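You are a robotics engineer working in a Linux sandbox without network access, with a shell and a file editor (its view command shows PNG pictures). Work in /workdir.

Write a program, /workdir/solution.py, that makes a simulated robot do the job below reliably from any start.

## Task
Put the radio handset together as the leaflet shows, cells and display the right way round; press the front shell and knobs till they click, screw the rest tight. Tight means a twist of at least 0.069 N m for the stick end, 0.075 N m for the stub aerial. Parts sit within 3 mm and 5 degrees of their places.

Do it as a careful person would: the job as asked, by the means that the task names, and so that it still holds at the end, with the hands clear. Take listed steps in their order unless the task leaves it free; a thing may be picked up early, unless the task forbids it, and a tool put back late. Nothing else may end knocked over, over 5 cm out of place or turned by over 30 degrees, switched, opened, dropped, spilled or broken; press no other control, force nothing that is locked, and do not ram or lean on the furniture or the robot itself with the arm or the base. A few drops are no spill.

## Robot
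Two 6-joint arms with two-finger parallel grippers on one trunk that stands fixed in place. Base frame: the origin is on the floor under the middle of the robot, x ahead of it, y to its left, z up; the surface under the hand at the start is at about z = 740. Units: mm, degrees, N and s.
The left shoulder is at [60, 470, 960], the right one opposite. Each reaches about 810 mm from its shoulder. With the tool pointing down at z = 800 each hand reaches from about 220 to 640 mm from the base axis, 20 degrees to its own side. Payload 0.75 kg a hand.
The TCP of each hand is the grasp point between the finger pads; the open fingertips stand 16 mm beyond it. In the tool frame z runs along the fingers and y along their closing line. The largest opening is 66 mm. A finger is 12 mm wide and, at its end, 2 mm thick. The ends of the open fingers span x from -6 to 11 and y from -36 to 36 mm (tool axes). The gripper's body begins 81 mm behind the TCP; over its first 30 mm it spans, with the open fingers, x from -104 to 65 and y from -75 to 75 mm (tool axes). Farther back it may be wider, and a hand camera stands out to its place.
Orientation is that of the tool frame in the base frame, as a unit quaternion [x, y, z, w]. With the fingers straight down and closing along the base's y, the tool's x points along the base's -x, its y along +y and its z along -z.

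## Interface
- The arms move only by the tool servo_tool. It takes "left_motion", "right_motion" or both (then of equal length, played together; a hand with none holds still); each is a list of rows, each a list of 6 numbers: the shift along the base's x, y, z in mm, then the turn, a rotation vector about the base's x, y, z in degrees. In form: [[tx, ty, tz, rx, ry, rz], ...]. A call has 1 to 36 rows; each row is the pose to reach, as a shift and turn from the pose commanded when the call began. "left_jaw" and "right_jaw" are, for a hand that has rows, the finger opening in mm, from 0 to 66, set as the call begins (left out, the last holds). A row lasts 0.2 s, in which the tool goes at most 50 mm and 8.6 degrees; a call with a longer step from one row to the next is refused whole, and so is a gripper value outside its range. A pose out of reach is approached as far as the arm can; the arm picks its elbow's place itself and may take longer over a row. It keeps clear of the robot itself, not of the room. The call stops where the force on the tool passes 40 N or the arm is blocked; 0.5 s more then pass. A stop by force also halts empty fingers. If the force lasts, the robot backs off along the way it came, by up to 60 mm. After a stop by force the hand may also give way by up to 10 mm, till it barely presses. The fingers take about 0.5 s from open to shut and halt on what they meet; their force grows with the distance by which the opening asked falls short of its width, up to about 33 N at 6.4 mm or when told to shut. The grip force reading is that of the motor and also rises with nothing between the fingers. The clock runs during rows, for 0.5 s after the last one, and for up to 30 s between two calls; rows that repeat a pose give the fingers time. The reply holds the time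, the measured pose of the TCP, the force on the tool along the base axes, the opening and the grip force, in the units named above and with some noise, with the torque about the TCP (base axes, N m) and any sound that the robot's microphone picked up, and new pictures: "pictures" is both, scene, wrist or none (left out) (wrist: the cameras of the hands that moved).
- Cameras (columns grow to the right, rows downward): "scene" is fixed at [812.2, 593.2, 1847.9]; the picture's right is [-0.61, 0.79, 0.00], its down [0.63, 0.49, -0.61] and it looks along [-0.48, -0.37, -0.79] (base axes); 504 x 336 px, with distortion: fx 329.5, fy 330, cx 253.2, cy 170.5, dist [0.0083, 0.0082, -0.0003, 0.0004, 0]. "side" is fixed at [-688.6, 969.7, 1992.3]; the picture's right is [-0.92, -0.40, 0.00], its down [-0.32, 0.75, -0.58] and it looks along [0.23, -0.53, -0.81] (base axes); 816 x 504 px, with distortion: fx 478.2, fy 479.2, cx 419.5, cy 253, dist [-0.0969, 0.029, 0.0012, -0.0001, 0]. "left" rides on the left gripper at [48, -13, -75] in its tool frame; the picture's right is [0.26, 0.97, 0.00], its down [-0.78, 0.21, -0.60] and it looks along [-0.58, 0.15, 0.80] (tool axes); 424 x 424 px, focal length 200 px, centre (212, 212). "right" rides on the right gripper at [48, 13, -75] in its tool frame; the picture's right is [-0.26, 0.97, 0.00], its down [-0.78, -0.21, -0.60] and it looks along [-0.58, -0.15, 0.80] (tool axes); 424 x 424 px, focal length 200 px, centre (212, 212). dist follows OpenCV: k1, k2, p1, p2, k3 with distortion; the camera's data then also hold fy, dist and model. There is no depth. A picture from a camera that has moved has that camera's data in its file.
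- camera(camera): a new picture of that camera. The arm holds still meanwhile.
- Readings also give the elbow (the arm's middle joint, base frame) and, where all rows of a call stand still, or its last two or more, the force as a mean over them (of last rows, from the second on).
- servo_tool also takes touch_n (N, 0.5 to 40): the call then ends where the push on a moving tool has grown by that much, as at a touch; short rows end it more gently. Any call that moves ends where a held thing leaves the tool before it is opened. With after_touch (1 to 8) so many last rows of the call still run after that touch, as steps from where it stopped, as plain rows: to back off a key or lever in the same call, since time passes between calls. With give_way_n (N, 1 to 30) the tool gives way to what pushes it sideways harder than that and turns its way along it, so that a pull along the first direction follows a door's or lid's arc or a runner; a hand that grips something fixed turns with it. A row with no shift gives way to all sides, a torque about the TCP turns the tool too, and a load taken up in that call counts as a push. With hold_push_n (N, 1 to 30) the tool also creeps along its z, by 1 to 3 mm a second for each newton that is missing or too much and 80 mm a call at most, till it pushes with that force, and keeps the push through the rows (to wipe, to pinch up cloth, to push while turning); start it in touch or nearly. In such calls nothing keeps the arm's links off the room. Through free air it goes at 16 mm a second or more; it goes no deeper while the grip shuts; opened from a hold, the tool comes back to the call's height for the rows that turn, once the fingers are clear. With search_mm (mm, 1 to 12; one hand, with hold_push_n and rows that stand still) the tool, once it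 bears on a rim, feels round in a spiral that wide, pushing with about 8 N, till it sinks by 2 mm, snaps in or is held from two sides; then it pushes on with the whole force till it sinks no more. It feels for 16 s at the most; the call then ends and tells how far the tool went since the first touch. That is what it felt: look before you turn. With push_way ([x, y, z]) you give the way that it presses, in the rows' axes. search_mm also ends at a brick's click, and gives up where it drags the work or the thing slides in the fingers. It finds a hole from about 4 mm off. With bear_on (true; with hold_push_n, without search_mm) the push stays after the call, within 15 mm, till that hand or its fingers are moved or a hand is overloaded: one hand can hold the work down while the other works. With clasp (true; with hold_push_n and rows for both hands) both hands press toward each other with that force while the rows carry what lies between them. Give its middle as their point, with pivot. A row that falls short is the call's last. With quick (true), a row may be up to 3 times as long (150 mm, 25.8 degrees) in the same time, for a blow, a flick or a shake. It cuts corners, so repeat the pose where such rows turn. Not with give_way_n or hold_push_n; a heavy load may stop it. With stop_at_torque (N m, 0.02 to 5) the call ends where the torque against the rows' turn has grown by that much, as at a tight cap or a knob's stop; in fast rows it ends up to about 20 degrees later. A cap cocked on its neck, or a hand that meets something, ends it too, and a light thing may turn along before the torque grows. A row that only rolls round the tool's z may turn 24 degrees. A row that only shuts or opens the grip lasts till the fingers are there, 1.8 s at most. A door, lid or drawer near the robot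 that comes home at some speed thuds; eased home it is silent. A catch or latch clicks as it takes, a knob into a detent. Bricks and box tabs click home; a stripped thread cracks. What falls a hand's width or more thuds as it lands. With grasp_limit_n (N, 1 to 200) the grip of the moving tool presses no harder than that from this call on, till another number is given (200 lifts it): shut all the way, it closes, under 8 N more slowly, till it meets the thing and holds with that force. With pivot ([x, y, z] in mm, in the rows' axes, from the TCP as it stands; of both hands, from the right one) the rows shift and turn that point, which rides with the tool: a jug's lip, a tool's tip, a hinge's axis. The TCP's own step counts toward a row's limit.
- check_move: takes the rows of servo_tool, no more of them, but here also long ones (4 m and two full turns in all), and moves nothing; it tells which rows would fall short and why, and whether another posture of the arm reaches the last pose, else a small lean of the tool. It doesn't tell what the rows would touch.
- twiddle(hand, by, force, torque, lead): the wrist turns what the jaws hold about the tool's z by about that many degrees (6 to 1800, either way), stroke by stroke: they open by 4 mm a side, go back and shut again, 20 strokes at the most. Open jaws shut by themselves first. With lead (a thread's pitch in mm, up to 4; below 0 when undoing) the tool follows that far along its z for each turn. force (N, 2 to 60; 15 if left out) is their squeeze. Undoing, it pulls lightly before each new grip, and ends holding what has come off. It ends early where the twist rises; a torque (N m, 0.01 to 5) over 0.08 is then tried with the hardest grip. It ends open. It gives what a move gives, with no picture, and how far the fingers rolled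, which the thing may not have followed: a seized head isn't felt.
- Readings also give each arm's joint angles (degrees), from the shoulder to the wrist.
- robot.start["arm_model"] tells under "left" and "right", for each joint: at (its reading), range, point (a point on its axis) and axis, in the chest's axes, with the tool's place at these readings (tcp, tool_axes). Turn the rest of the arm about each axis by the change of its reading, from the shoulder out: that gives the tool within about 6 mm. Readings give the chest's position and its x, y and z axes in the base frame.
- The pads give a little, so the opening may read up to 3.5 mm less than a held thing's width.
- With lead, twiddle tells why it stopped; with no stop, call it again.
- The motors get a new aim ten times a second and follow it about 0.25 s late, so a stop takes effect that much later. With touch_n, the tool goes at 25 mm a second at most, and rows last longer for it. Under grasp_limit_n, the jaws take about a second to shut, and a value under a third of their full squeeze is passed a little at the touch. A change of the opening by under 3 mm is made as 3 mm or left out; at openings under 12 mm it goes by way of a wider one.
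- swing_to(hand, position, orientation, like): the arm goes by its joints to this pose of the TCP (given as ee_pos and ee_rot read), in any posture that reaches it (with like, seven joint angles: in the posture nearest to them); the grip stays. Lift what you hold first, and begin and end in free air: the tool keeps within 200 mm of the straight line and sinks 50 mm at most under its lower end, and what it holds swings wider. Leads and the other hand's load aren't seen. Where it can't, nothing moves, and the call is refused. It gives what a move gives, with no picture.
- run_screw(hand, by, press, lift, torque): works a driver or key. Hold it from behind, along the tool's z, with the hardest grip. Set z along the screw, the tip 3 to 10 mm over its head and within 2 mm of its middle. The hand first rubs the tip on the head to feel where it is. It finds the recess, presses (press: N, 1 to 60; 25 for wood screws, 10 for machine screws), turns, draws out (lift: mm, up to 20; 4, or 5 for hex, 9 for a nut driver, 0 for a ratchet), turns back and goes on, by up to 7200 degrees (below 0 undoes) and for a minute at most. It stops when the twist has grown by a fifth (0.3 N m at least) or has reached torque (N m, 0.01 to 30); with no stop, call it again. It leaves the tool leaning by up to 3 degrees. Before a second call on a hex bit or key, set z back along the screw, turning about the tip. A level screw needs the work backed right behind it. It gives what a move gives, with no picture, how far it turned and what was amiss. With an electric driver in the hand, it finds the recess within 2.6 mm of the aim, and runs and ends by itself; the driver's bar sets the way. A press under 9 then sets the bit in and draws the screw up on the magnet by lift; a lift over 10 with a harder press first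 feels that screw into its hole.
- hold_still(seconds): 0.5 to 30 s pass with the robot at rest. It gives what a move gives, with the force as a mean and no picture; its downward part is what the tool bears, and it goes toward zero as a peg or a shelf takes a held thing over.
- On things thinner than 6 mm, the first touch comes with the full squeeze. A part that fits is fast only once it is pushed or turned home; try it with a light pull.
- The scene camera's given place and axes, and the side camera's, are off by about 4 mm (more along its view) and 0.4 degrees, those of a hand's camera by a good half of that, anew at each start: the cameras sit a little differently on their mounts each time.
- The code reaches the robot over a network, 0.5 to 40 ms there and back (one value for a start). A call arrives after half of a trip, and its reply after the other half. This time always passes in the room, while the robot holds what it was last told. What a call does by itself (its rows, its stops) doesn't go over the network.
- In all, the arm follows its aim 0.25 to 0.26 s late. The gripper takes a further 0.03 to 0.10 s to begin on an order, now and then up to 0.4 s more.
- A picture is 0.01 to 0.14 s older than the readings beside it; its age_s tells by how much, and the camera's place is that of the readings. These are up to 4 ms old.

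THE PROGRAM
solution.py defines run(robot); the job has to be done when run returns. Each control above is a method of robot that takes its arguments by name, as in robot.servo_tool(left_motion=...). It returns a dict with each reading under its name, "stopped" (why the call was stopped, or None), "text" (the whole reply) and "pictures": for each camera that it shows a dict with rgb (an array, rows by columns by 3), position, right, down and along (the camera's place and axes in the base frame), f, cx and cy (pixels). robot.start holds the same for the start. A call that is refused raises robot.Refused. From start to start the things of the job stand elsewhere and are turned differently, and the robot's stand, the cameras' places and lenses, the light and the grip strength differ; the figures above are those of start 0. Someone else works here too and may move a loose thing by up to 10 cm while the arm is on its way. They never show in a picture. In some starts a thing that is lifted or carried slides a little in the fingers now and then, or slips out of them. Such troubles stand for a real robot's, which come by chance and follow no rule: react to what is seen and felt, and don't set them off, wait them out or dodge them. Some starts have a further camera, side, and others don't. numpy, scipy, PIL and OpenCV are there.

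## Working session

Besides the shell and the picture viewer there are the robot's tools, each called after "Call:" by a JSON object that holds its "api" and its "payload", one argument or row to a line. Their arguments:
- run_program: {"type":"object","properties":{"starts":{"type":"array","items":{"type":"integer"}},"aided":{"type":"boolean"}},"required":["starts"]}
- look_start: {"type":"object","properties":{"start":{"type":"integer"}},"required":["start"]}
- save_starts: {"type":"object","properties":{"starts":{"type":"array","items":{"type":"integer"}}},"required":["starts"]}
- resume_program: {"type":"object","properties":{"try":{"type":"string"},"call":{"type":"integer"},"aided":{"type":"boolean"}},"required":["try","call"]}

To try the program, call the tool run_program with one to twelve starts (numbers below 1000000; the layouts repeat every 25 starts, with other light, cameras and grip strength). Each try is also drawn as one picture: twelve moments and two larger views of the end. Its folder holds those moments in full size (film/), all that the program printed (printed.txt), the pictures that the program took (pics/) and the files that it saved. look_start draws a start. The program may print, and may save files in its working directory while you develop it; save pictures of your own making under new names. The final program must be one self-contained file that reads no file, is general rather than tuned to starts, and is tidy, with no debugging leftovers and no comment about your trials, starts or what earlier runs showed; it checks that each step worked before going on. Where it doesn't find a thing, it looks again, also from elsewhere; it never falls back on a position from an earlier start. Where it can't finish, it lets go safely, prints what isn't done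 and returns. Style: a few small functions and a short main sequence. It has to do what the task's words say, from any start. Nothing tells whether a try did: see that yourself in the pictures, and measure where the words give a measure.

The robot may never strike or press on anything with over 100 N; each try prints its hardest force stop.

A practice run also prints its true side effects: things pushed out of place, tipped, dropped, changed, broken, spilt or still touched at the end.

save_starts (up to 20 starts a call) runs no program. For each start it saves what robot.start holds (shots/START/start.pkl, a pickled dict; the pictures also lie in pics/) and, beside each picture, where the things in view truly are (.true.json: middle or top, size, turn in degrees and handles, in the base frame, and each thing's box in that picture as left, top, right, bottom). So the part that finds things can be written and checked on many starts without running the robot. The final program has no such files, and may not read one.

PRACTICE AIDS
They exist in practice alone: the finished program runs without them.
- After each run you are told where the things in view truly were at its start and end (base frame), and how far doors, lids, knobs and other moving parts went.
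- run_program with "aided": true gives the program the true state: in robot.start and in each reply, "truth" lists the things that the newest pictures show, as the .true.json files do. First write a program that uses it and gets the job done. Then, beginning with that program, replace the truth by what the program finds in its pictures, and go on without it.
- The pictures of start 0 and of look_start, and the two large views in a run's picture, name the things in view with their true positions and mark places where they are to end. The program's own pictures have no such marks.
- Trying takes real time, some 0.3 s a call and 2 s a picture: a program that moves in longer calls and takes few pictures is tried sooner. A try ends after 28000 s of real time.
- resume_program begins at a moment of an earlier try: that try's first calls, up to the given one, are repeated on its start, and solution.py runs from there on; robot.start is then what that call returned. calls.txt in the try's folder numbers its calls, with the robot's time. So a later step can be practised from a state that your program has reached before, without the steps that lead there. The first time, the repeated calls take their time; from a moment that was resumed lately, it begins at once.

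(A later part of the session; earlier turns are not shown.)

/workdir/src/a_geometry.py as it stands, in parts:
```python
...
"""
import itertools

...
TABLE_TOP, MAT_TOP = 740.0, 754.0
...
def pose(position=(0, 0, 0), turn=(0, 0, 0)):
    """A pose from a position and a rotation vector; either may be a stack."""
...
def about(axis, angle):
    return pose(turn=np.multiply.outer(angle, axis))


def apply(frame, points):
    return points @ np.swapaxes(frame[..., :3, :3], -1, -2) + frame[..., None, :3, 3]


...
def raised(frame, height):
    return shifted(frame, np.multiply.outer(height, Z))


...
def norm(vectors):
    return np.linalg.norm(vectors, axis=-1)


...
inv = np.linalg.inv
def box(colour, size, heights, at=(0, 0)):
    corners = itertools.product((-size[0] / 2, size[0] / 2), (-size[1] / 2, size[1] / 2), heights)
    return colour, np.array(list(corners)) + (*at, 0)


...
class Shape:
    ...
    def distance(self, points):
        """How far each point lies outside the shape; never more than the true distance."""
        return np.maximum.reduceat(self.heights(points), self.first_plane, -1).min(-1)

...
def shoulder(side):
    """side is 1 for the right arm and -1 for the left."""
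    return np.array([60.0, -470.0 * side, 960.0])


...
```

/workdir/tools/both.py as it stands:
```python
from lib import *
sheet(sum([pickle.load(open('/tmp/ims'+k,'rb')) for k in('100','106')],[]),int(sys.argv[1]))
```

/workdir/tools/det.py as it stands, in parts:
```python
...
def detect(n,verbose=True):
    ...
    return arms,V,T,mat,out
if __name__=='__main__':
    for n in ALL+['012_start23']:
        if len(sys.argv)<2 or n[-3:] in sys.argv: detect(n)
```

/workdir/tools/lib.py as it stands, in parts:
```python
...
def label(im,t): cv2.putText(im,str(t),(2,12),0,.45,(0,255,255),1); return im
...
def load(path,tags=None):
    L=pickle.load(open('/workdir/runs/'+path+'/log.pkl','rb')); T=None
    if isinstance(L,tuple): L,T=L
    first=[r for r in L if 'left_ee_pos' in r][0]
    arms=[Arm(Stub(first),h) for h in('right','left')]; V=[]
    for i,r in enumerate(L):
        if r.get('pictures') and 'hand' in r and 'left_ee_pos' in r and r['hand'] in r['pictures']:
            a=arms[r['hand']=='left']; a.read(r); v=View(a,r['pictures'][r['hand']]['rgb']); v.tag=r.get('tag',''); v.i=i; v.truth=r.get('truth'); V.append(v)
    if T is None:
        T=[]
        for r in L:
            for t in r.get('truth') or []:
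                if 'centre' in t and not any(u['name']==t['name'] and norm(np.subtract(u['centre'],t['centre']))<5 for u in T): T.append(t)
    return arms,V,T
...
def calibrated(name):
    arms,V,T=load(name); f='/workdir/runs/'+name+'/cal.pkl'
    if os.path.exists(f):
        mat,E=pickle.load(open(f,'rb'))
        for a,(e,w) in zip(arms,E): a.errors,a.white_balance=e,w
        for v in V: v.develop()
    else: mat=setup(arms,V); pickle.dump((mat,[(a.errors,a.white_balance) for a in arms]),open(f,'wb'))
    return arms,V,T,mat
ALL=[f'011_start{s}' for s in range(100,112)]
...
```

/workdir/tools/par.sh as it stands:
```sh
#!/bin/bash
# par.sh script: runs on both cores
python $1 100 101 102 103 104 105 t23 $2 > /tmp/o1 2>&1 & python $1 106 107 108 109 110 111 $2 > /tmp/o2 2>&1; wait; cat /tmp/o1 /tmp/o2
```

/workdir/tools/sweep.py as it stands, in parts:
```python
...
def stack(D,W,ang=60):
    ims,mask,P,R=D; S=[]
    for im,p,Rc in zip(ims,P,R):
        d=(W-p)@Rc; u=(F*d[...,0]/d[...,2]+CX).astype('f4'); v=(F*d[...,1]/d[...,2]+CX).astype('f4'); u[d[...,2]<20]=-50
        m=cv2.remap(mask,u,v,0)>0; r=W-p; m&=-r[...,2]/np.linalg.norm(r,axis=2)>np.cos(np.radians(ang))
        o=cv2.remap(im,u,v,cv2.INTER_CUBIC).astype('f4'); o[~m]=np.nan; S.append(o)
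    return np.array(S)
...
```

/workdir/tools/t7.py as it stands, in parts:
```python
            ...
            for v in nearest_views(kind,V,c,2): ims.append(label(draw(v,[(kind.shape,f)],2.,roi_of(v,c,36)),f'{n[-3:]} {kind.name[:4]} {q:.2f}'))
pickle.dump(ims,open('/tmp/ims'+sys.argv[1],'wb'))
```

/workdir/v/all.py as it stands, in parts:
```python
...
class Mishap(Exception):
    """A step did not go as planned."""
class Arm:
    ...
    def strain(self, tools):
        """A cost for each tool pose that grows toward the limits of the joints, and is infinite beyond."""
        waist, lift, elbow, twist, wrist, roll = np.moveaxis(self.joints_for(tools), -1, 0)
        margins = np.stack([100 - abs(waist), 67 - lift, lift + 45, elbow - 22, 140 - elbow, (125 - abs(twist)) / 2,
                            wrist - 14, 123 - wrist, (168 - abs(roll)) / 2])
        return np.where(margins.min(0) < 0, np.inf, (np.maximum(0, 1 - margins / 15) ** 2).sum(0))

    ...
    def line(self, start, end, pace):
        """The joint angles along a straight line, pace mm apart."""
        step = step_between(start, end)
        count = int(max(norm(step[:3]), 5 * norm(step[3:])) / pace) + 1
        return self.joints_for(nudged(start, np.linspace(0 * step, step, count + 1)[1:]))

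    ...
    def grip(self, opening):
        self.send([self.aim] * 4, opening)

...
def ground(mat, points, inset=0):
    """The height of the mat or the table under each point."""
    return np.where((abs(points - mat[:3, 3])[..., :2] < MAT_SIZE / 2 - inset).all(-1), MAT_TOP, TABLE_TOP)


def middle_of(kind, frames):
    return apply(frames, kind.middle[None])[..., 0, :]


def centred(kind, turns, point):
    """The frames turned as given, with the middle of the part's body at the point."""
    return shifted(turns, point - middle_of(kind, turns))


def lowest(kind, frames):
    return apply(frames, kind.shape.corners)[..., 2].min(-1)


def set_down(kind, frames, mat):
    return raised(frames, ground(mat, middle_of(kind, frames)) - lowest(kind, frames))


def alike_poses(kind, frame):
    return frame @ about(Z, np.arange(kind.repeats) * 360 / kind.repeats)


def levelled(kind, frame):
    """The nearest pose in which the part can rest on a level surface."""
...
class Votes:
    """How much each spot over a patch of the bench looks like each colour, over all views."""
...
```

```bash
cd /workdir; cat > src/g_bench.py <<'E'
# ---------------------------------------------------------------- the bench

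GRID_CORNER, GRID_SIZE = np.array([100, -760]), np.array([840, 1680])
MARGINS, MARGIN_COSTS = (0, 1.5, 3, 6, 12), np.array([np.inf, 10, 3, 1, 0.3])
FINGER_POINTS = np.vstack([FINGER.points[::2], FINGER.patches[0][::4], FINGER.corners])
BODY_POINTS = GRIPPER_BODY.patches[0][GRIPPER_BODY.patches[1][:, 2] > -0.5]
SET, PRESS, SCREW = range(3)


class Part:
    """A part, its seat in the back shell's frame, and how far above the seat it first meets the handset."""

    def __init__(self, kind, seat, entry, fixing=SET, torque=None):
        self.kind, self.seat, self.entry, self.fixing, self.torque = kind, seat, entry, fixing, torque
        self.frame, self.seated = None, False

    def uprightness(self, frames):
        """1 where the part is the same way up as in its seat, -1 where it is upside down."""
        return (frames[..., 2, :3] @ alike_poses(self.kind, self.seat)[:, 2, :3].T).max(-1)


def leaflet():
    """The parts in the order of assembly."""
    return ([Part(RADIO, pose((22, 0, FLOOR)), 7)]
            + [Part(CELL, pose((-45, y + 32.5, FLOOR + 9), 90 * X), 14) for y in (47, -47)]
            + [Part(DISPLAY, pose((-14, 0, FLOOR)), 9)]
            + [Part(kind, pose((54, y, FLOOR)), 10) for kind, y in zip(TOGGLES, (74, 50, -50, -74))]
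            + [Part(POT, pose((54, y, FLOOR)), 10) for y in (22, -22)]
            + [Part(kind, pose((8, y, FLOOR)), 8) for kind, y in zip(GIMBALS, (52, -52))]
            + [Part(FRONT, pose((0, 0, 12)), 21, PRESS)]
            + [Part(KNOB, pose((54, y, 36.5)), 7, PRESS) for y in (22, -22)]
            + [Part(STICK_END, pose((8, y, 46)), 7.5, SCREW, 0.069) for y in (52, -52)]
            + [Part(AERIAL, pose((86, 0, 27.3)), 8, SCREW, 0.075)])


class Bench:
    """All that is known of the arms, the mat and the parts."""

    def __init__(self, robot):
        self.arms = self.right, self.left = Arm(robot, 'right'), Arm(robot, 'left')
        self.shell, self.parts = Part(BACK, UPRIGHT, 0), leaflet()
        self.mat = self.backdrop = None

    def things(self, without=None):
        return [(part.kind.shape, part.frame) for part in [self.shell] + self.parts
                if part is not without and part.frame is not None]

    def shift_handset(self, frame):
        for part in self.parts:
            if part.seated:
                part.frame = frame @ inv(self.shell.frame) @ part.frame
        self.shell.frame = frame


def cells(points):
    return tuple(np.clip((points[..., k] + 0.5 - GRID_CORNER[k]).astype(np.int32), 0, GRID_SIZE[k] - 1) for k in (0, 1))


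def stamp(heights, solids, frame):
    for _, corners in solids:
        world = apply(frame, corners)
        outline = cv2.convexHull(np.stack(cells(world)[::-1], -1))
        x, y, width, height = cv2.boundingRect(outline)
        patch = heights[y:y + height, x:x + width]
        np.maximum(patch, cv2.fillConvexPoly(np.zeros_like(patch), outline - (x, y), world[:, 2].max()), out=patch)


def grown(heights, radius):
    return cv2.dilate(heights, cv2.getStructuringElement(cv2.MORPH_ELLIPSE, (int(2 * radius) | 1,) * 2))


def backdrop(bench, views):
    """The heights of the table, the mat and the clutter round it, which is wherever no view sees bare table."""
    layers = np.array([0, 15, 35, 60, 90, 130])
    corner = bench.mat[:2, 3] + (TABLE_EDGE + 10, -600)
    votes = Votes(views, corner, corner + (520, 1340), layers)
    clear = (votes.bare > 0.25) | (votes.counts == 0) & (layers >= 35)
    clutter = np.zeros(GRID_SIZE, np.float32)
    clutter[cells(votes.spots[:, :, 0])] = TABLE_TOP + np.where(clear, layers, 200).min(-1)
    heights, known = np.full(GRID_SIZE, TABLE_TOP, np.float32), np.zeros(GRID_SIZE, np.float32)
    stamp(heights, [box(ANY, MAT_SIZE, (-1, 0))] + NEST + PINS, bench.mat)
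    for shape, frame in bench.things():
        stamp(known, shape.solids, frame)
    explained = (grown(known, 16) > 0) | (grown(heights, 8) > TABLE_TOP)
    return np.maximum(heights, cv2.dilate(clutter * ~explained, np.ones((5, 5))))


def finger_points(openings):
    """Points on both fingers in the tool's frame, for each opening."""
    points = FINGER_POINTS + np.multiply.outer(openings, Y / 2)[..., None, :]
    return np.concatenate([points, points * (1, -1, 1)], -2)


class Relief:
    """The heights of everything but one part, on a grid of 1 mm."""

    def __init__(self, bench, without=None):
        self.heights = bench.backdrop.copy()
        for shape, frame in bench.things(without):
            stamp(self.heights, shape.solids, frame)
        self.grown = [grown(self.heights, margin) for margin in MARGINS]
        level = grown(self.heights, 1) == -grown(-self.heights, 1)
        level &= np.isin(self.heights, (TABLE_TOP, MAT_TOP))
        level[:cells(bench.mat[:3, 3] + X * TABLE_EDGE)[0]] = False
        self.room = cv2.distanceTransform(level.astype(np.uint8), cv2.DIST_L2, 5)

    def gap(self, points, margin=-1):
        """How far the lowest of the points lies above what is under or near it."""
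        return (points[..., 2] - self.grown[margin][cells(points)]).min(-1)

    def crowding(self, tools, openings):
        """A cost for each tool pose that grows as things come near the gripper, and is infinite where it hits."""
        fingers, body = apply(tools, finger_points(openings)), self.gap(apply(tools, BODY_POINTS), 3)
        under = cells(fingers)
        gaps = np.stack([(fingers[..., 2] - heights[under]).min(-1) for heights in self.grown], -1)
        cost = np.where(gaps < 1, MARGIN_COSTS, 0).max(-1) + np.maximum(0, 2.5 - gaps[..., 0]) / 2
        return np.where(body < 2, np.inf, cost + 3 * np.maximum(0, 1 - body / 20) ** 2)


E
cat > src/h_planning.py <<'E'
# ---------------------------------------------------------------- planning

Grips = collections.namedtuple('Grips', 'poses widths openings fine sort costs')
Leg = collections.namedtuple('Leg', 'cost arm grip width opening target final')
STEEPEST, TURN_COST, STOPOVER_COST = 53, 10, 20


def tilt(tools):
    return np.degrees(np.arccos(np.clip(-tools[..., 2, 2], -1, 1)))


def tool_at(points, azimuth, lean=0, roll=0):
    """A tool that points down, leaning so that it reaches out along the azimuth."""
    return pose(points) @ about(Z, azimuth) @ about(Y, 180 - lean) @ about(Z, roll)


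def azimuth(vectors):
    return np.degrees(np.arctan2(vectors[..., 1], vectors[..., 0]))


def some(grips, which):
    return Grips(*(values[which] for values in grips))


def all_grips(part):
    """Tool poses in the part's frame. The first hold is the fine one, which puts the part into its seat."""
    rows = []
    for index, (point, size) in enumerate(part.kind.holds):
        widths = [size] * ROUND if np.isscalar(size) else size[::-1] * 2
        for (k, width), lean, depth, gap in itertools.product(enumerate(widths), range(-180, 180, 5), (4, 2), (5, 3)):
            if width:
                sort = hash((index, lean, 0 if np.isscalar(size) else k))
                rows.append((*point, 360 * k / len(widths), lean, depth, width, width + 2 * gap,
                             index == 0 or part.kind is BACK, sort % 10 ** 9, (4 - depth) / 4 + (5 - gap) / 2))
    x, y, z, turn, lean, depth, widths, openings, fine, sort, costs = np.array(rows).T
    across = np.where((part.fixing == SCREW) & (lean == 0), 0.5, PAD_MIDDLE)
    poses = tool_at(np.c_[x, y, z], turn, lean) @ pose(np.c_[-across, 0 * x, depth - FINGERTIP])
    return Grips(poses, widths, openings, fine > 0, sort, costs)


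def usable_grips(arm, part, relief):
    """The cheapest grip of each sort with which the arm can take the part where it lies."""
    grips = all_grips(part)
    tools, level = part.frame @ grips.poses, levelled(part.kind, part.frame) @ grips.poses
    which = (tilt(tools) < STEEPEST) & (abs(level[:, 2, 1]) < 0.1)
    grips, tools = some(grips, which), tools[which]
    grips.costs[:] += np.maximum(arm.strain(tools), arm.strain(raised(tools, 25))) + (tilt(tools) / 25) ** 2
    grips = some(grips, grips.costs < np.inf)
    grips.costs[:] += relief.crowding(part.frame @ grips.poses, grips.openings)
    grips = some(grips, np.argsort(grips.costs)[:(grips.costs < np.inf).sum()])
    grips = some(grips, np.unique(grips.sort, return_index=True)[1])
    return some(grips, part.kind.shape.distance(apply(grips.poses, finger_points(grips.openings))).min(-1) > 1)


def cheapest_leg(arm, grips, targets, costs, relief, final, prospect=None):
    """targets and costs have a row for each grip. What is dear to compute is computed only where it can matter."""
    tools = targets @ grips.poses[:, None]
    costs = costs + grips.costs[:, None] + np.maximum(arm.strain(tools), arm.strain(raised(tools, 25)))
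    costs += np.where(tilt(tools) < STEEPEST, (tilt(tools) / 25) ** 2, np.inf)
    best = Leg(np.inf, *[None] * 6)
    for chunk in np.array_split(np.argsort(costs, axis=None)[:4000], 20):
        g, t = np.unravel_index(chunk, costs.shape)
        if len(chunk) == 0 or costs[g[0], t[0]] >= best.cost:
            break
        totals = costs[g, t] + relief.crowding(tools[g, t], grips.openings[g]) + (prospect(g, t) if prospect else 0)
        g, t = g[totals.argmin()], t[totals.argmin()]
        if totals.min() < best.cost:
            best = Leg(totals.min(), arm, grips.poses[g], grips.widths[g], grips.openings[g], targets[g, t], final)
    return best


def seating(bench, part, arm, grips, relief):
    seats = alike_poses(part.kind, bench.shell.frame @ part.seat)
    tilts = tilt(alike_poses(part.kind, part.seat) @ grips.poses[:, None])
    costs = np.where(grips.fine[:, None] & (tilts < (16 if part.fixing == SET else 1)), tilts / 5, np.inf)
    return cheapest_leg(arm, grips, np.broadcast_to(seats, costs.shape + (4, 4)), costs, relief, True)


def stopover(bench, part, arm, grips, relief, turn):
    """A leg to a free spot, on which the part may be turned by a quarter about the fingers' closing line.

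    A turned part is let go leaning a little, and falls the rest of the way.
    """
    kind, level = part.kind, levelled(part.kind, part.frame)
    lean = np.sign(turn) * min(20, np.degrees(np.arctan2(min(kind.size[:2]), np.ptp(kind.shape.corners[:, 2]))) / 2)
    lines = (level @ grips.poses)[:, :3, 1]
    square = about(Z, 90 - azimuth(lines)) @ level
    useful = part.uprightness(about(Y, turn) @ square) >= part.uprightness(level) + abs(turn) / 180 - 0.1
    useful &= tilt(about(Y, turn - lean) @ square @ grips.poses) < STEEPEST
    grips, square = some(grips, useful), square[useful]
    x, y, _ = bench.mat[:3, 3]
    spots = np.array(list(itertools.product(np.arange(x - 170, x + 70, 20), np.arange(y - 200, y + 440, 20), [0])))
    rest = about(Y, turn) @ about(Z, 90 - azimuth(lines[:1])) @ level
    radius = norm((apply(rest, kind.shape.corners) - middle_of(kind, rest)[:, None])[..., :2]).max(initial=0)
    spots = spots[(relief.room[cells(spots)] > radius + 4) & (norm((spots - shoulder(arm.side))[:, :2]) < 720)]
    spots, yaws = np.repeat(spots, 12, 0), np.tile(np.arange(0, 360, 30), len(spots))
    places = pose(spots + np.outer(ground(bench.mat, spots), Z), np.outer(yaws, Z))
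    released, rests = (centred(kind, about(Y, angle) @ square, 0) for angle in (turn - lean, turn))
    released, rests = (raised(frames, -lowest(kind, frames)) for frames in (released, rests))
    standing = (part.uprightness(rests) > 0.9)[:, None]
    costs = (TURN_COST if turn else STOPOVER_COST) + np.maximum(0, 2 - (relief.room[cells(spots)] - radius) / 15)
    costs = costs + np.maximum(0, norm((spots - shoulder(bench.left.side))[:, :2]) - 540) / np.where(standing, 12, 50)
    costs += (spots[:, 0] < x - 150) + 3 * (norm((spots - middle_of(kind, part.frame))[:, :2]) < 30) * (turn == 0)

    def prospect(g, t):
        return turning_cost(bench, kind, places[t] @ rests[g], relief) * (abs(rests[g, 2, 2]) < 0.5) * ~standing[g, 0]

    return cheapest_leg(arm, grips, places @ released[:, None], costs, relief, False, prospect)


def turning_cost(bench, kind, frames, relief):
    """How hard it will be to stand a part up that lies in each of the frames."""
    tools = np.array([tool_at(middle_of(kind, frames) + 2 * Z, azimuth(-frames[:, :3, 2]), lean, roll)
                      for lean, roll in ((36, 0), (42, 180))]) @ pose((-PAD_MIDDLE, 0, 2 - FINGERTIP))
    costs = np.minimum(*(arm.strain(tools) for arm in bench.arms))
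    costs += np.maximum(0, 15 - relief.gap(apply(tools, BODY_POINTS[::3]))) / 3
    return np.minimum(10, costs.min(0))


def work_site(bench, arm, grips, relief):
    """A leg that takes the back shell to free table where the arm can work on it pointing straight down."""
    x, y, _ = bench.mat[:3, 3]
    places = np.array(list(itertools.product(np.arange(x - 120, x + 100, 10), np.arange(y + 400, y + 640, 10),
                                             [TABLE_TOP], [0], [0], range(0, 360, 15))))
    sites = pose(places[:, :3], places[:, 3:])
    footprint = np.array(list(itertools.product(np.linspace(-70, 70, 15), np.linspace(-90, 90, 19), [0])) + [(95, 0, 0)])
    room = relief.room[cells(apply(sites, footprint))].min(-1)
    seats = apply(sites, np.array([part.seat[:3, 3] for part in bench.parts]))
    radii = norm((seats - shoulder(arm.side))[..., :2])
    costs = np.where(room > 6, 60 / (room + 1), np.inf) + (np.maximum(0, abs(radii - 370).max(-1) - 90) / 40) ** 2
    costs += np.maximum(0, x - 130 - seats[..., 0].min(-1)) / 20
    best = np.argsort(costs)[:600]
    return cheapest_leg(arm, grips, np.broadcast_to(sites[best], (len(grips.poses), 600, 4, 4)), costs[best], relief, True)


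def plan(bench, part):
    """The cheapest next leg of the part's way to its seat."""
    if part.kind.repeats == ROUND and abs(part.frame[2, 2]) < 0.9:
        part.frame = part.frame @ about(Z, azimuth(part.frame[2]))
    relief = Relief(bench, part)
    grips = usable_grips(bench.left, part, relief)
    if part is bench.shell:
        legs = [work_site(bench, bench.left, grips, relief)]
    else:
        legs = [seating(bench, part, bench.left, grips, relief)]
        if legs[0].cost > STOPOVER_COST:
            for arm, grips in ((bench.left, grips), (bench.right, usable_grips(bench.right, part, relief))):
                legs += [stopover(bench, part, arm, grips, relief, turn) for turn in (0, 90, -90) if len(grips.poses)]
    leg = min(legs, key=lambda leg: leg.cost)
    if leg.cost == np.inf:
        raise Mishap('no way to take it')
    return leg


E
sed -i 's/^import itertools/import collections\nimport itertools/' src/a_geometry.py
cd tools; cat > dry.py <<'E'
from det import *
def bench_of(n):
    f='/workdir/runs/'+n+'/found.pkl'
    arms,V,T,mat=calibrated(n); V=[v for v in V if v.tag=='survey']
    if not os.path.exists(f): pickle.dump([(k.name,fr) for k,fr,q,t in detect(n)[4]],open(f,'wb'))
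    F=pickle.load(open(f,'rb')); b=Bench.__new__(Bench); b.arms=b.right,b.left=arms; b.shell,b.parts=Part(BACK,UPRIGHT,0),leaflet(); b.mat=mat; b.shell.frame=mat
    for p in b.parts:
        i=[k for k,_ in F].index(p.kind.name); p.frame=F.pop(i)[1]
    b.backdrop=backdrop(b,V); return b
def relief_im(b):
    h=Relief(b).heights; return cv2.applyColorMap(np.uint8(np.clip((h-735)*2.5,0,255)),cv2.COLORMAP_TURBO)[::-1,::-1]
if __name__=='__main__':
  ims=[]
  for n in ALL+['012_start23']:
    if n[-3:] in sys.argv:
        b=bench_of(n); s=n[-3:]+str(b.mat[:2,3]); t0=time.time(); N=0
        for p in [b.shell]+b.parts:
            d=''
            for k in range(7):
                try: L=plan(b,p)
                except Mishap: d+=' NOWAY'; p.frame=b.shell.frame@p.seat; break
                N+=1; d+=f" {L.arm.name[0]}{tilt(p.frame@L.grip):.0f}/{tilt(L.target@L.grip):.0f}({L.cost:.0f})"
                p.frame=L.target if L.final else set_down(p.kind,levelled(p.kind,L.target),b.mat)
                if L.final: break
            if p is b.shell: d+=f' {(p.frame[:2,3]-b.mat[:2,3])} {azimuth(p.frame[:3,0]):.0f}'; ims.append(label(cv2.resize(relief_im(b),None,fx=.4,fy=.4,interpolation=3),n))
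            if k>1 or 'NOWAY' in d or L.cost>8 or p is b.shell or 'v' in sys.argv: s+=f' |{p.kind.name[:6]}'+d
        print(s,'legs',N,'%.0fs'%(time.time()-t0),flush=True)
  pickle.dump(ims,open('/tmp/ims'+sys.argv[1],'wb'))
E
python dry.py 100 v
```

```text
100 18 14.9s 
100[510.  80.] |back s l5/5(3) [-30. 470.] 165 |radio  r20/20(23) l0/0(11) |cell l0/0(1) |cell l12/5(3) |displa l1/0(0) |red to l0/0(0) |yellow l14/15(23) l35/47(16) l0/0(0) |green  r10/10(22) l0/0(0) |white  r5/5(22) l0/0(0) |potent r20/20(22) l0/0(1) |potent l0/0(0) |red gi r35/35(28) l0/0(3) |blue g NOWAY |front  l0/0(0) |knob r10/10(22) l0/0(0) |knob r10/10(25) l0/0(0) |stick  r35/36(15) l0/0(0) |stick  l35/36(17) l0/0(0) |aerial r5/5(22) l0/0(0) legs 30 6s
```

```bash
cd /workdir/tools; ./par.sh dry.py | grep -v '^... 1[0-9] '; python both.py 2
```

```text
100[510.  80.] |back s l5/5(3) [-30. 470.] 165 |radio  r20/20(23) l0/0(11) |yellow l14/15(23) l35/47(16) l0/0(0) |blue g NOWAY legs 30 5s
101[560.  30.] |back s l0/0(5) [-90. 500.] 0 |radio  l38/0(12) |blue g NOWAY legs 31 5s
102[460.  80.] |back s l5/5(5) [  0. 490.] 45 |displa r35/35(15) l30/40(14) l0/0(0) legs 30 7s
103[460. -20.] |back s l0/0(3) [-40. 510.] -90 |radio  r1/30(23) l0/0(10) |stick  NOWAY legs 31 7s
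104[510.  30.] |back s l0/0(3) [-50. 490.] 105 |radio  r5/5(26) l0/0(10) |red to NOWAY |red gi NOWAY |blue g NOWAY |stick  r5/5(22) l35/36(15) l0/0(0) legs 26 5s
105[510.  30.] |back s l0/0(3) [-60. 490.] -75 |radio  r20/20(23) l0/0(10) legs 31 6s
t23[460. -20.] |back s l0/0(2) [-30. 500.] -90 |radio  r10/10(21) l0/0(10) |stick  r15/15(22) l35/36(15) l0/0(0) legs 35 7s
106[ 510. -120.] |back s NOWAY [0. 0.] 0 |radio  r22/50(29) l0/0(20) l0/0(20) l0/0(20) l0/0(20) l0/0(20) l0/0(20) |cell l5/5(20) l0/0(21) l0/0(20) l0/0(21) l0/0(20) l0/0(21) l0/0(20) |cell l1/0(22) l0/0(21) l0/0(22) l0/0(21) l0/0(22) l0/0(21) l0/0(22) |displa r15/25(26) l0/0(21) l0/0(21) l0/0(20) l0/0(21) l0/0(20) l0/0(21) |red to r10/10(22) l0/0(20) l0/0(20) l0/0(20) l0/0(20) l0/0(20) l0/0(20) |yellow r10/10(22) l0/0(21) l0/0(21) l0/0(21) l0/0(21) l0/0(21) l0/0(21) |green  r10/10(22) l0/0(21) l0/0(21) l0/0(21) l0/0(21) l0/0(21) l0/0(21) |white  r10/10(22) l0/0(21) l0/0(21) l0/0(21) l0/0(21) l0/0(21) l0/0(21) |potent r10/10(22) l0/0(21) l0/0(21) l0/0(21) l0/0(21) l0/0(21) l0/0(21) |potent r5/5(22) l0/0(21) l0/0(21) l0/0(21) l0/0(21) l0/0(21) l0/0(21) |red gi r0/0(26) l10/10(28) l10/10(27) l10/10(28) l10/10(27) l10/10(28) l10/10(27) |blue g NOWAY |front  NOWAY |knob r5/5(22) l0/0(20) l0/0(20) l0/0(20) l0/0(20) l0/0(20) l0/0(20) |knob r5/5(22) l0/0(20) l0/0(20) l0/0(20) l0/0(20) l0/0(20) l0/0(20) |stick  NOWAY |stick  l35/36(15) l0/0(21) l0/0(20) l0/0(21) l0/0(20) l0/0(21) l0/0(20) |aerial r0/0(22) l0/0(21) l0/0(21) l0/0(21) l0/0(21) l0/0(21) l0/0(21) legs 105 26s
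107[460. -20.] |back s l0/0(2) [-20. 460.] 90 |radio  r5/5(22) l0/0(10) |stick  r35/36(15) l35/36(15) l0/0(0) legs 32 7s
108[ 460. -120.] |back s NOWAY [0. 0.] 0 |radio  r0/0(23) l0/0(20) l0/0(20) l0/0(20) l0/0(20) l0/0(20) l0/0(20) |cell l1/0(20) l0/0(20) l0/0(20) l0/0(20) l0/0(20) l0/0(20) l0/0(20) |displa l10/10(21) l5/5(21) l0/0(20) l5/5(20) l5/5(20) l5/5(20) l5/5(20) |red to r0/0(21) l0/0(20) l0/0(20) l0/0(20) l0/0(20) l0/0(20) l0/0(20) |yellow r0/0(21) l0/0(20) l0/0(21) l0/0(20) l0/0(21) l0/0(20) l0/0(21) |green  r0/0(21) l0/0(20) l0/0(21) l0/0(20) l0/0(21) l0/0(20) l0/0(21) |white  r0/0(21) l0/0(20) l0/0(21) l0/0(20) l0/0(21) l0/0(20) l0/0(21) |potent r3/0(21) l0/0(20) l0/0(21) l0/0(20) l0/0(21) l0/0(20) l0/0(21) |potent r4/0(21) l0/0(20) l0/0(21) l0/0(20) l0/0(21) l0/0(20) l0/0(21) |red gi r14/30(41) r0/0(42) r0/0(39) r0/0(42) r0/0(39) r0/0(42) r0/0(39) |blue g NOWAY |front  NOWAY |knob r5/5(21) l0/0(20) l0/0(20) l0/0(20) l0/0(20) l0/0(20) l0/0(20) |knob r0/0(22) l0/0(20) l0/0(20) l0/0(20) l0/0(20) l0/0(20) l0/0(20) |stick  l5/5(21) l30/41(15) l0/0(20) l0/0(20) l0/0(20) l0/0(20) l0/0(20) |stick  l40/31(17) l0/0(21) l0/0(20) l0/0(21) l0/0(20) l0/0(21) l0/0(20) |aerial r0/0(21) l0/0(21) l5/5(21) l5/5(21) l5/5(21) l5/5(21) l5/5(21) legs 106 28s
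109[560. -70.] |back s NOWAY [0. 0.] 0 |radio  r25/25(31) l10/10(21) l0/0(20) l0/0(20) l0/0(20) l0/0(20) l0/0(20) |cell NOWAY |cell NOWAY |displa l44/25(26) l0/0(21) l0/0(21) l0/0(21) l0/0(21) l0/0(21) l0/0(21) |red to r15/15(23) l0/0(20) l0/0(21) l0/0(20) l0/0(21) l0/0(20) l0/0(21) |yellow l30/30(24) l0/0(21) l0/0(20) l0/0(21) l0/0(20) l0/0(21) l0/0(20) |green  r25/25(25) l0/0(21) l0/0(21) l0/0(21) l0/0(21) l0/0(21) l0/0(21) |white  r15/15(23) l0/0(21) l0/0(21) l0/0(21) l0/0(21) l0/0(21) l0/0(21) |potent l5/5(21) l0/0(21) l0/0(21) l0/0(21) l0/0(21) l0/0(21) l0/0(21) |potent r15/15(23) l0/0(21) l0/0(21) l0/0(21) l0/0(21) l0/0(21) l0/0(21) |red gi r25/25(29) l5/5(29) l5/5(29) l5/5(29) l5/5(29) l5/5(29) l5/5(29) |blue g r35/35(44) r0/0(42) r0/0(39) r0/0(42) r0/0(39) r0/0(42) r0/0(39) |front  NOWAY |knob r10/10(24) l10/10(20) l0/0(20) l0/0(20) l0/0(20) l0/0(20) l0/0(20) |knob r10/10(24) l10/10(20) l0/0(20) l0/0(20) l0/0(20) l0/0(20) l0/0(20) |stick  l0/0(25) l35/36(15) l0/0(20) l0/0(20) l0/0(20) l0/0(20) l0/0(20) |stick  l15/15(22) l35/36(15) l0/0(21) l0/0(20) l0/0(21) l0/0(20) l0/0(21) |aerial r10/10(23) l0/0(20) l0/0(21) l0/0(20) l0/0(21) l0/0(20) l0/0(21) legs 105 26s
110[510. -70.] |back s NOWAY [0. 0.] 0 |radio  r10/10(23) l0/0(20) l0/0(20) l0/0(20) l0/0(20) l0/0(20) l0/0(20) |cell l0/0(21) l0/0(21) l0/0(21) l0/0(21) l0/0(21) l0/0(21) l0/0(21) |cell l0/0(22) l0/0(25) l0/0(25) l0/0(25) l0/0(25) l0/0(25) l0/0(25) |displa r17/15(23) l0/0(21) l0/0(21) l0/0(21) l0/0(21) l0/0(21) l0/0(21) |red to r10/10(22) l0/0(20) l0/0(20) l0/0(20) l0/0(20) l0/0(20) l0/0(20) |yellow r10/10(22) l0/0(20) l0/0(21) l0/0(20) l0/0(21) l0/0(20) l0/0(21) |green  r10/10(22) l0/0(20) l0/0(21) l0/0(20) l0/0(21) l0/0(20) l0/0(21) |white  r10/10(22) l0/0(20) l0/0(21) l0/0(20) l0/0(21) l0/0(20) l0/0(21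) |potent r35/46(17) l0/0(20) l0/0(21) l0/0(20) l0/0(21) l0/0(20) l0/0(21) |potent l9/10(21) l0/0(21) l0/0(20) l0/0(21) l0/0(20) l0/0(21) l0/0(20) |red gi r16/35(40) l40/40(33) l15/15(29) l15/15(28) l15/15(29) l15/15(28) l15/15(29) |blue g NOWAY |front  NOWAY |knob r10/10(22) l0/0(20) l0/0(20) l0/0(20) l0/0(20) l0/0(20) l0/0(20) |knob r10/10(22) l0/0(20) l0/0(20) l0/0(20) l0/0(20) l0/0(20) l0/0(20) |stick  r35/36(16) l0/0(20) l0/0(20) l0/0(20) l0/0(20) l0/0(20) l0/0(20) |stick  r30/41(17) l0/0(20) l0/0(20) l0/0(20) l0/0(20) l0/0(20) l0/0(20) |aerial r5/5(22) l0/0(20) l0/0(20) l0/0(20) l0/0(20) l0/0(20) l0/0(20) legs 112 27s
111[510. -70.] |back s NOWAY [0. 0.] 0 |radio  r15/15(22) l0/0(20) l0/0(20) l0/0(20) l0/0(20) l0/0(20) l0/0(20) |cell l20/20(22) l0/0(20) l0/0(20) l0/0(20) l0/0(20) l0/0(20) l0/0(20) |displa r10/10(23) l0/0(20) l0/0(21) l0/0(20) l0/0(21) l0/0(20) l0/0(21) |red to r15/15(22) l0/0(20) l0/0(20) l0/0(20) l0/0(20) l0/0(20) l0/0(20) |yellow r15/15(22) l0/0(20) l0/0(21) l0/0(20) l0/0(21) l0/0(20) l0/0(21) |green  r15/15(22) l0/0(20) l0/0(21) l0/0(20) l0/0(21) l0/0(20) l0/0(21) |white  r10/10(22) l0/0(20) l0/0(21) l0/0(20) l0/0(21) l0/0(20) l0/0(21) |potent r10/10(22) l0/0(20) l0/0(21) l0/0(20) l0/0(21) l0/0(20) l0/0(21) |potent r15/15(23) l0/0(20) l0/0(21) l0/0(20) l0/0(21) l0/0(20) l0/0(21) |red gi r30/45(43) r0/0(40) r0/0(37) r0/0(40) r0/0(37) r0/0(40) r0/0(37) |blue g r20/20(45) r0/0(43) r0/0(43) r0/0(43) r0/0(43) r0/0(43) r0/0(43) |front  NOWAY |knob r10/10(22) l0/0(20) l0/0(20) l0/0(20) l0/0(20) l0/0(20) l0/0(20) |knob r10/10(22) l0/0(20) l0/0(20) l0/0(20) l0/0(20) l0/0(20) l0/0(20) |stick  l30/41(15) l0/0(20) l0/0(20) l0/0(20) l0/0(20) l0/0(20) l0/0(20) |stick  l35/36(15) l0/0(21) l0/0(20) l0/0(21) l0/0(20) l0/0(21) l0/0(20) |aerial r5/5(22) l0/0(21) l0/0(21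) l0/0(21) l0/0(21) l0/0(21) l0/0(21) legs 113 29s
```

View /workdir/v/a.png

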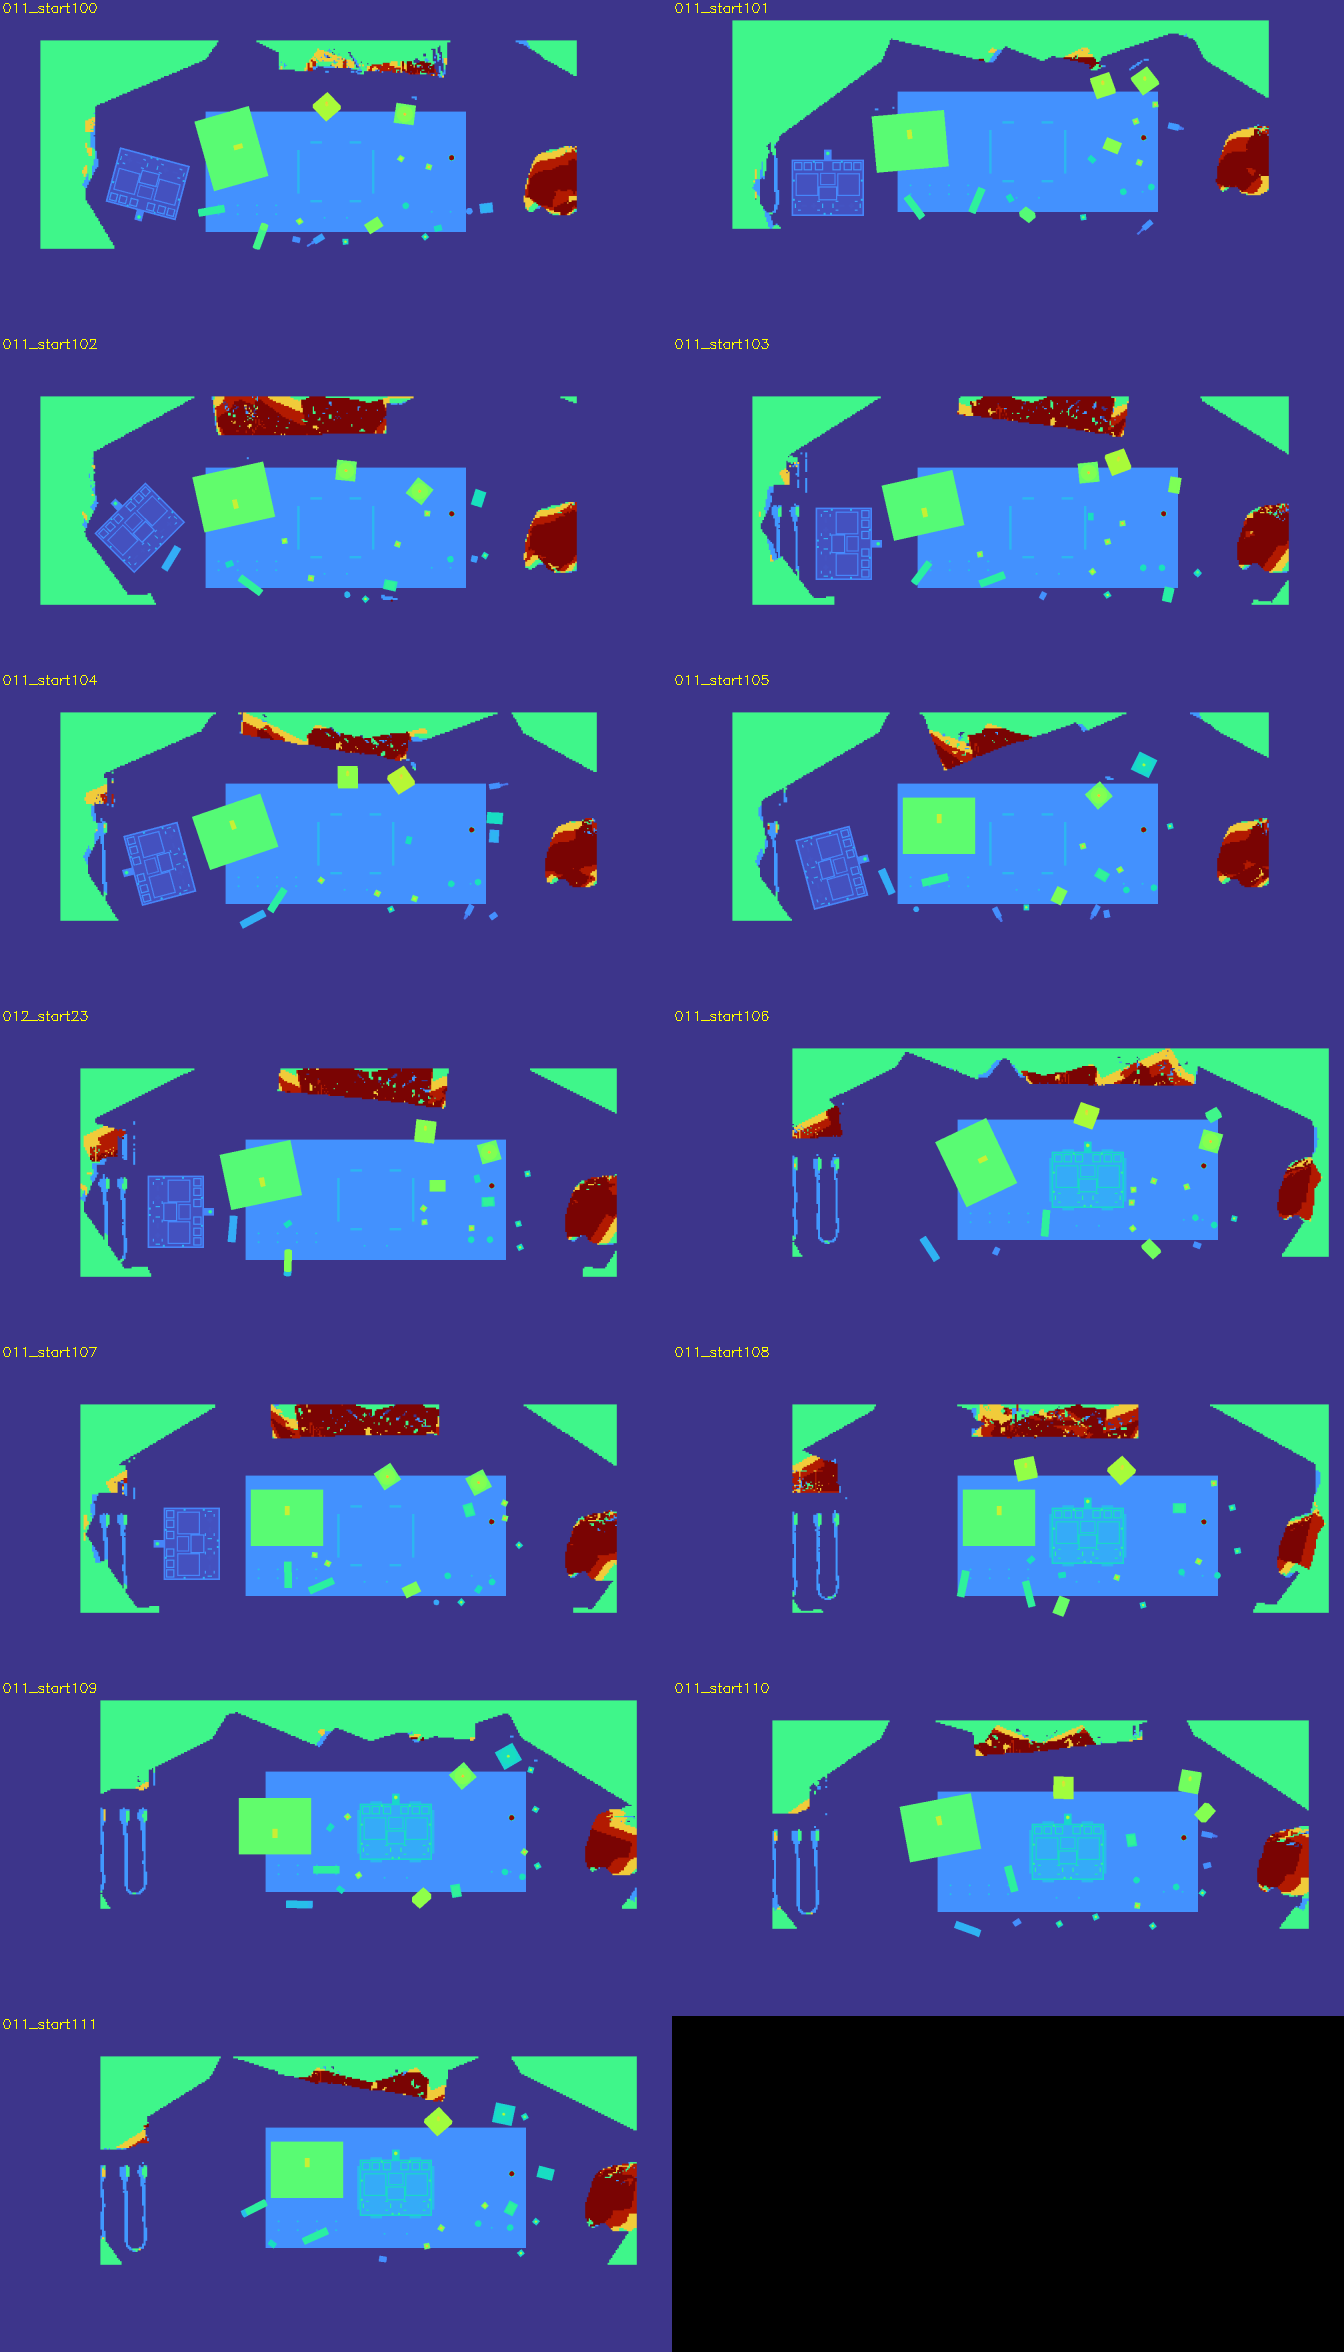

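```bash
cd /workdir; python - <<'E'
import json,glob,numpy as np,pickle
for s in range(25):
    T=[]
    for f in glob.glob(f'/workdir/shots/{s}/pics/*.true.json'):
        for t in json.load(open(f))['things']:
            if 'centre' in t and not any(u['name']==t['name'] and np.linalg.norm(np.subtract(u['centre'],t['centre']))<5 for u in T): T.append(t)
    o=''
    for t in T:
        c=np.array(t['centre']); d=np.array([c[0]-60,470-abs(c[1])]); r=np.linalg.norm(d)
        if r>675: o+=f" {t['name'].split()[-1][:6]} {r:.0f} z{c[2]:.0f} t{t['tilt']} dy{(t['yaw']*np.sign(-c[1])-np.degrees(np.arctan2(d[1],d[0]))+45)%90-45:.0f};"
    k=[t['centre'] for t in T if 'knob' in t['name']]
    print(s,[tuple(map(int,np.add(c[:2],(100,240)))) for c in k][:1],o)
d=pickle.load(open('shots/0/start.pkl','rb')); print([j['range'] for j in d['arm_model']['left']['joints']] if 'joints' in d['arm_model']['left'] else d['arm_model']['left'])
E
```

```text
0 [(525, 145)]  gimbal 704 z779 t0 dy-40; gimbal 717 z775 t18 dy14;
1 [(560, 31)]  gimbal 711 z772 t14 dy22; gimbal 738 z774 t19 dy-5;
2 []  gimbal 684 z779 t0 dy-32;
3 [(460, -19)] 
4 [(510, 31)]  gimbal 750 z772 t22 dy-35; gimbal 724 z775 t21 dy3;
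5 [(494, 23)]  gimbal 680 z765 t0 dy-44;
6 [(515, -149)]  gimbal 708 z775 t22 dy40;
7 [(460, 40)]  gimbal 691 z779 t0 dy-5;
8 [(469, -114)]  gimbal 718 z773 t19 dy40;
9 []  switch 681 z778 t0 dy13; gimbal 680 z779 t0 dy21; gimbal 698 z765 t0 dy21;
10 [(539, -2)]  gimbal 740 z774 t29 dy-35;
11 [(520, -36)]  gimbal 685 z774 t17 dy15;
12 [(460, 31)]  gimbal 705 z779 t0 dy-16;
13 [(510, 31)] 
14 [(456, 72)] 
15 [(520, -64)] 
16 [(510, -72)]  gimbal 688 z775 t23 dy44;
17 [(459, 69)]  gimbal 702 z774 t24 dy44;
18 [(502, -8)]  gimbal 719 z779 t0 dy-38;
19 [(560, -119)] 
20 [(502, 84)]  gimbal 742 z772 t19 dy-39;
21 [(469, -29)]  gimbal 724 z772 t20 dy-29;
22 [(460, -19)]  gimbal 716 z779 t0 dy41;
23 [(460, -19)] 
24 [(560, 81)]  gimbal 713 z775 t20 dy23; gimbal 706 z779 t0 dy-21;
{'at': [19.42, -12.93, 0.01, 109.13, -0.01, 84.31, 19.32], 'range': [[-175.0, 175.0], [-104.0, 70.0], [0.0, 0.0], [2.0, 178.0], [-175.0, 175.0], [-105.0, 126.0], [-175.0, 175.0]], 'point': [[60.0, 470.0, -48.0], [60.0, 470.0, 0.0], [60.0, 470.0, 0.0], [51.5, 473.0, 305.7], [239.0, 406.9, 284.1], [332.7, 373.8, 273.3], [331.8, 374.2, 168.6]], 'axis': [[0.0, 0.0, -1.0], [0.3325, 0.9431, 0.0], [0.0, 0.0, 0.0], [0.3325, 0.9431, 0.0], [-0.9376, 0.3306, 0.1081], [0.3325, 0.9431, 0.0003], [0.0084, -0.0032, 1.0]], 'slides': [False, False, False, False, False, False, False], 'tcp': [331.1, 374.5, 73.6], 'tool_axes': [[-1.0, 0.0009, 0.0076], [0.0009, 1.0, 0.0032], [-0.0076, 0.0032, -1.0]]}
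```

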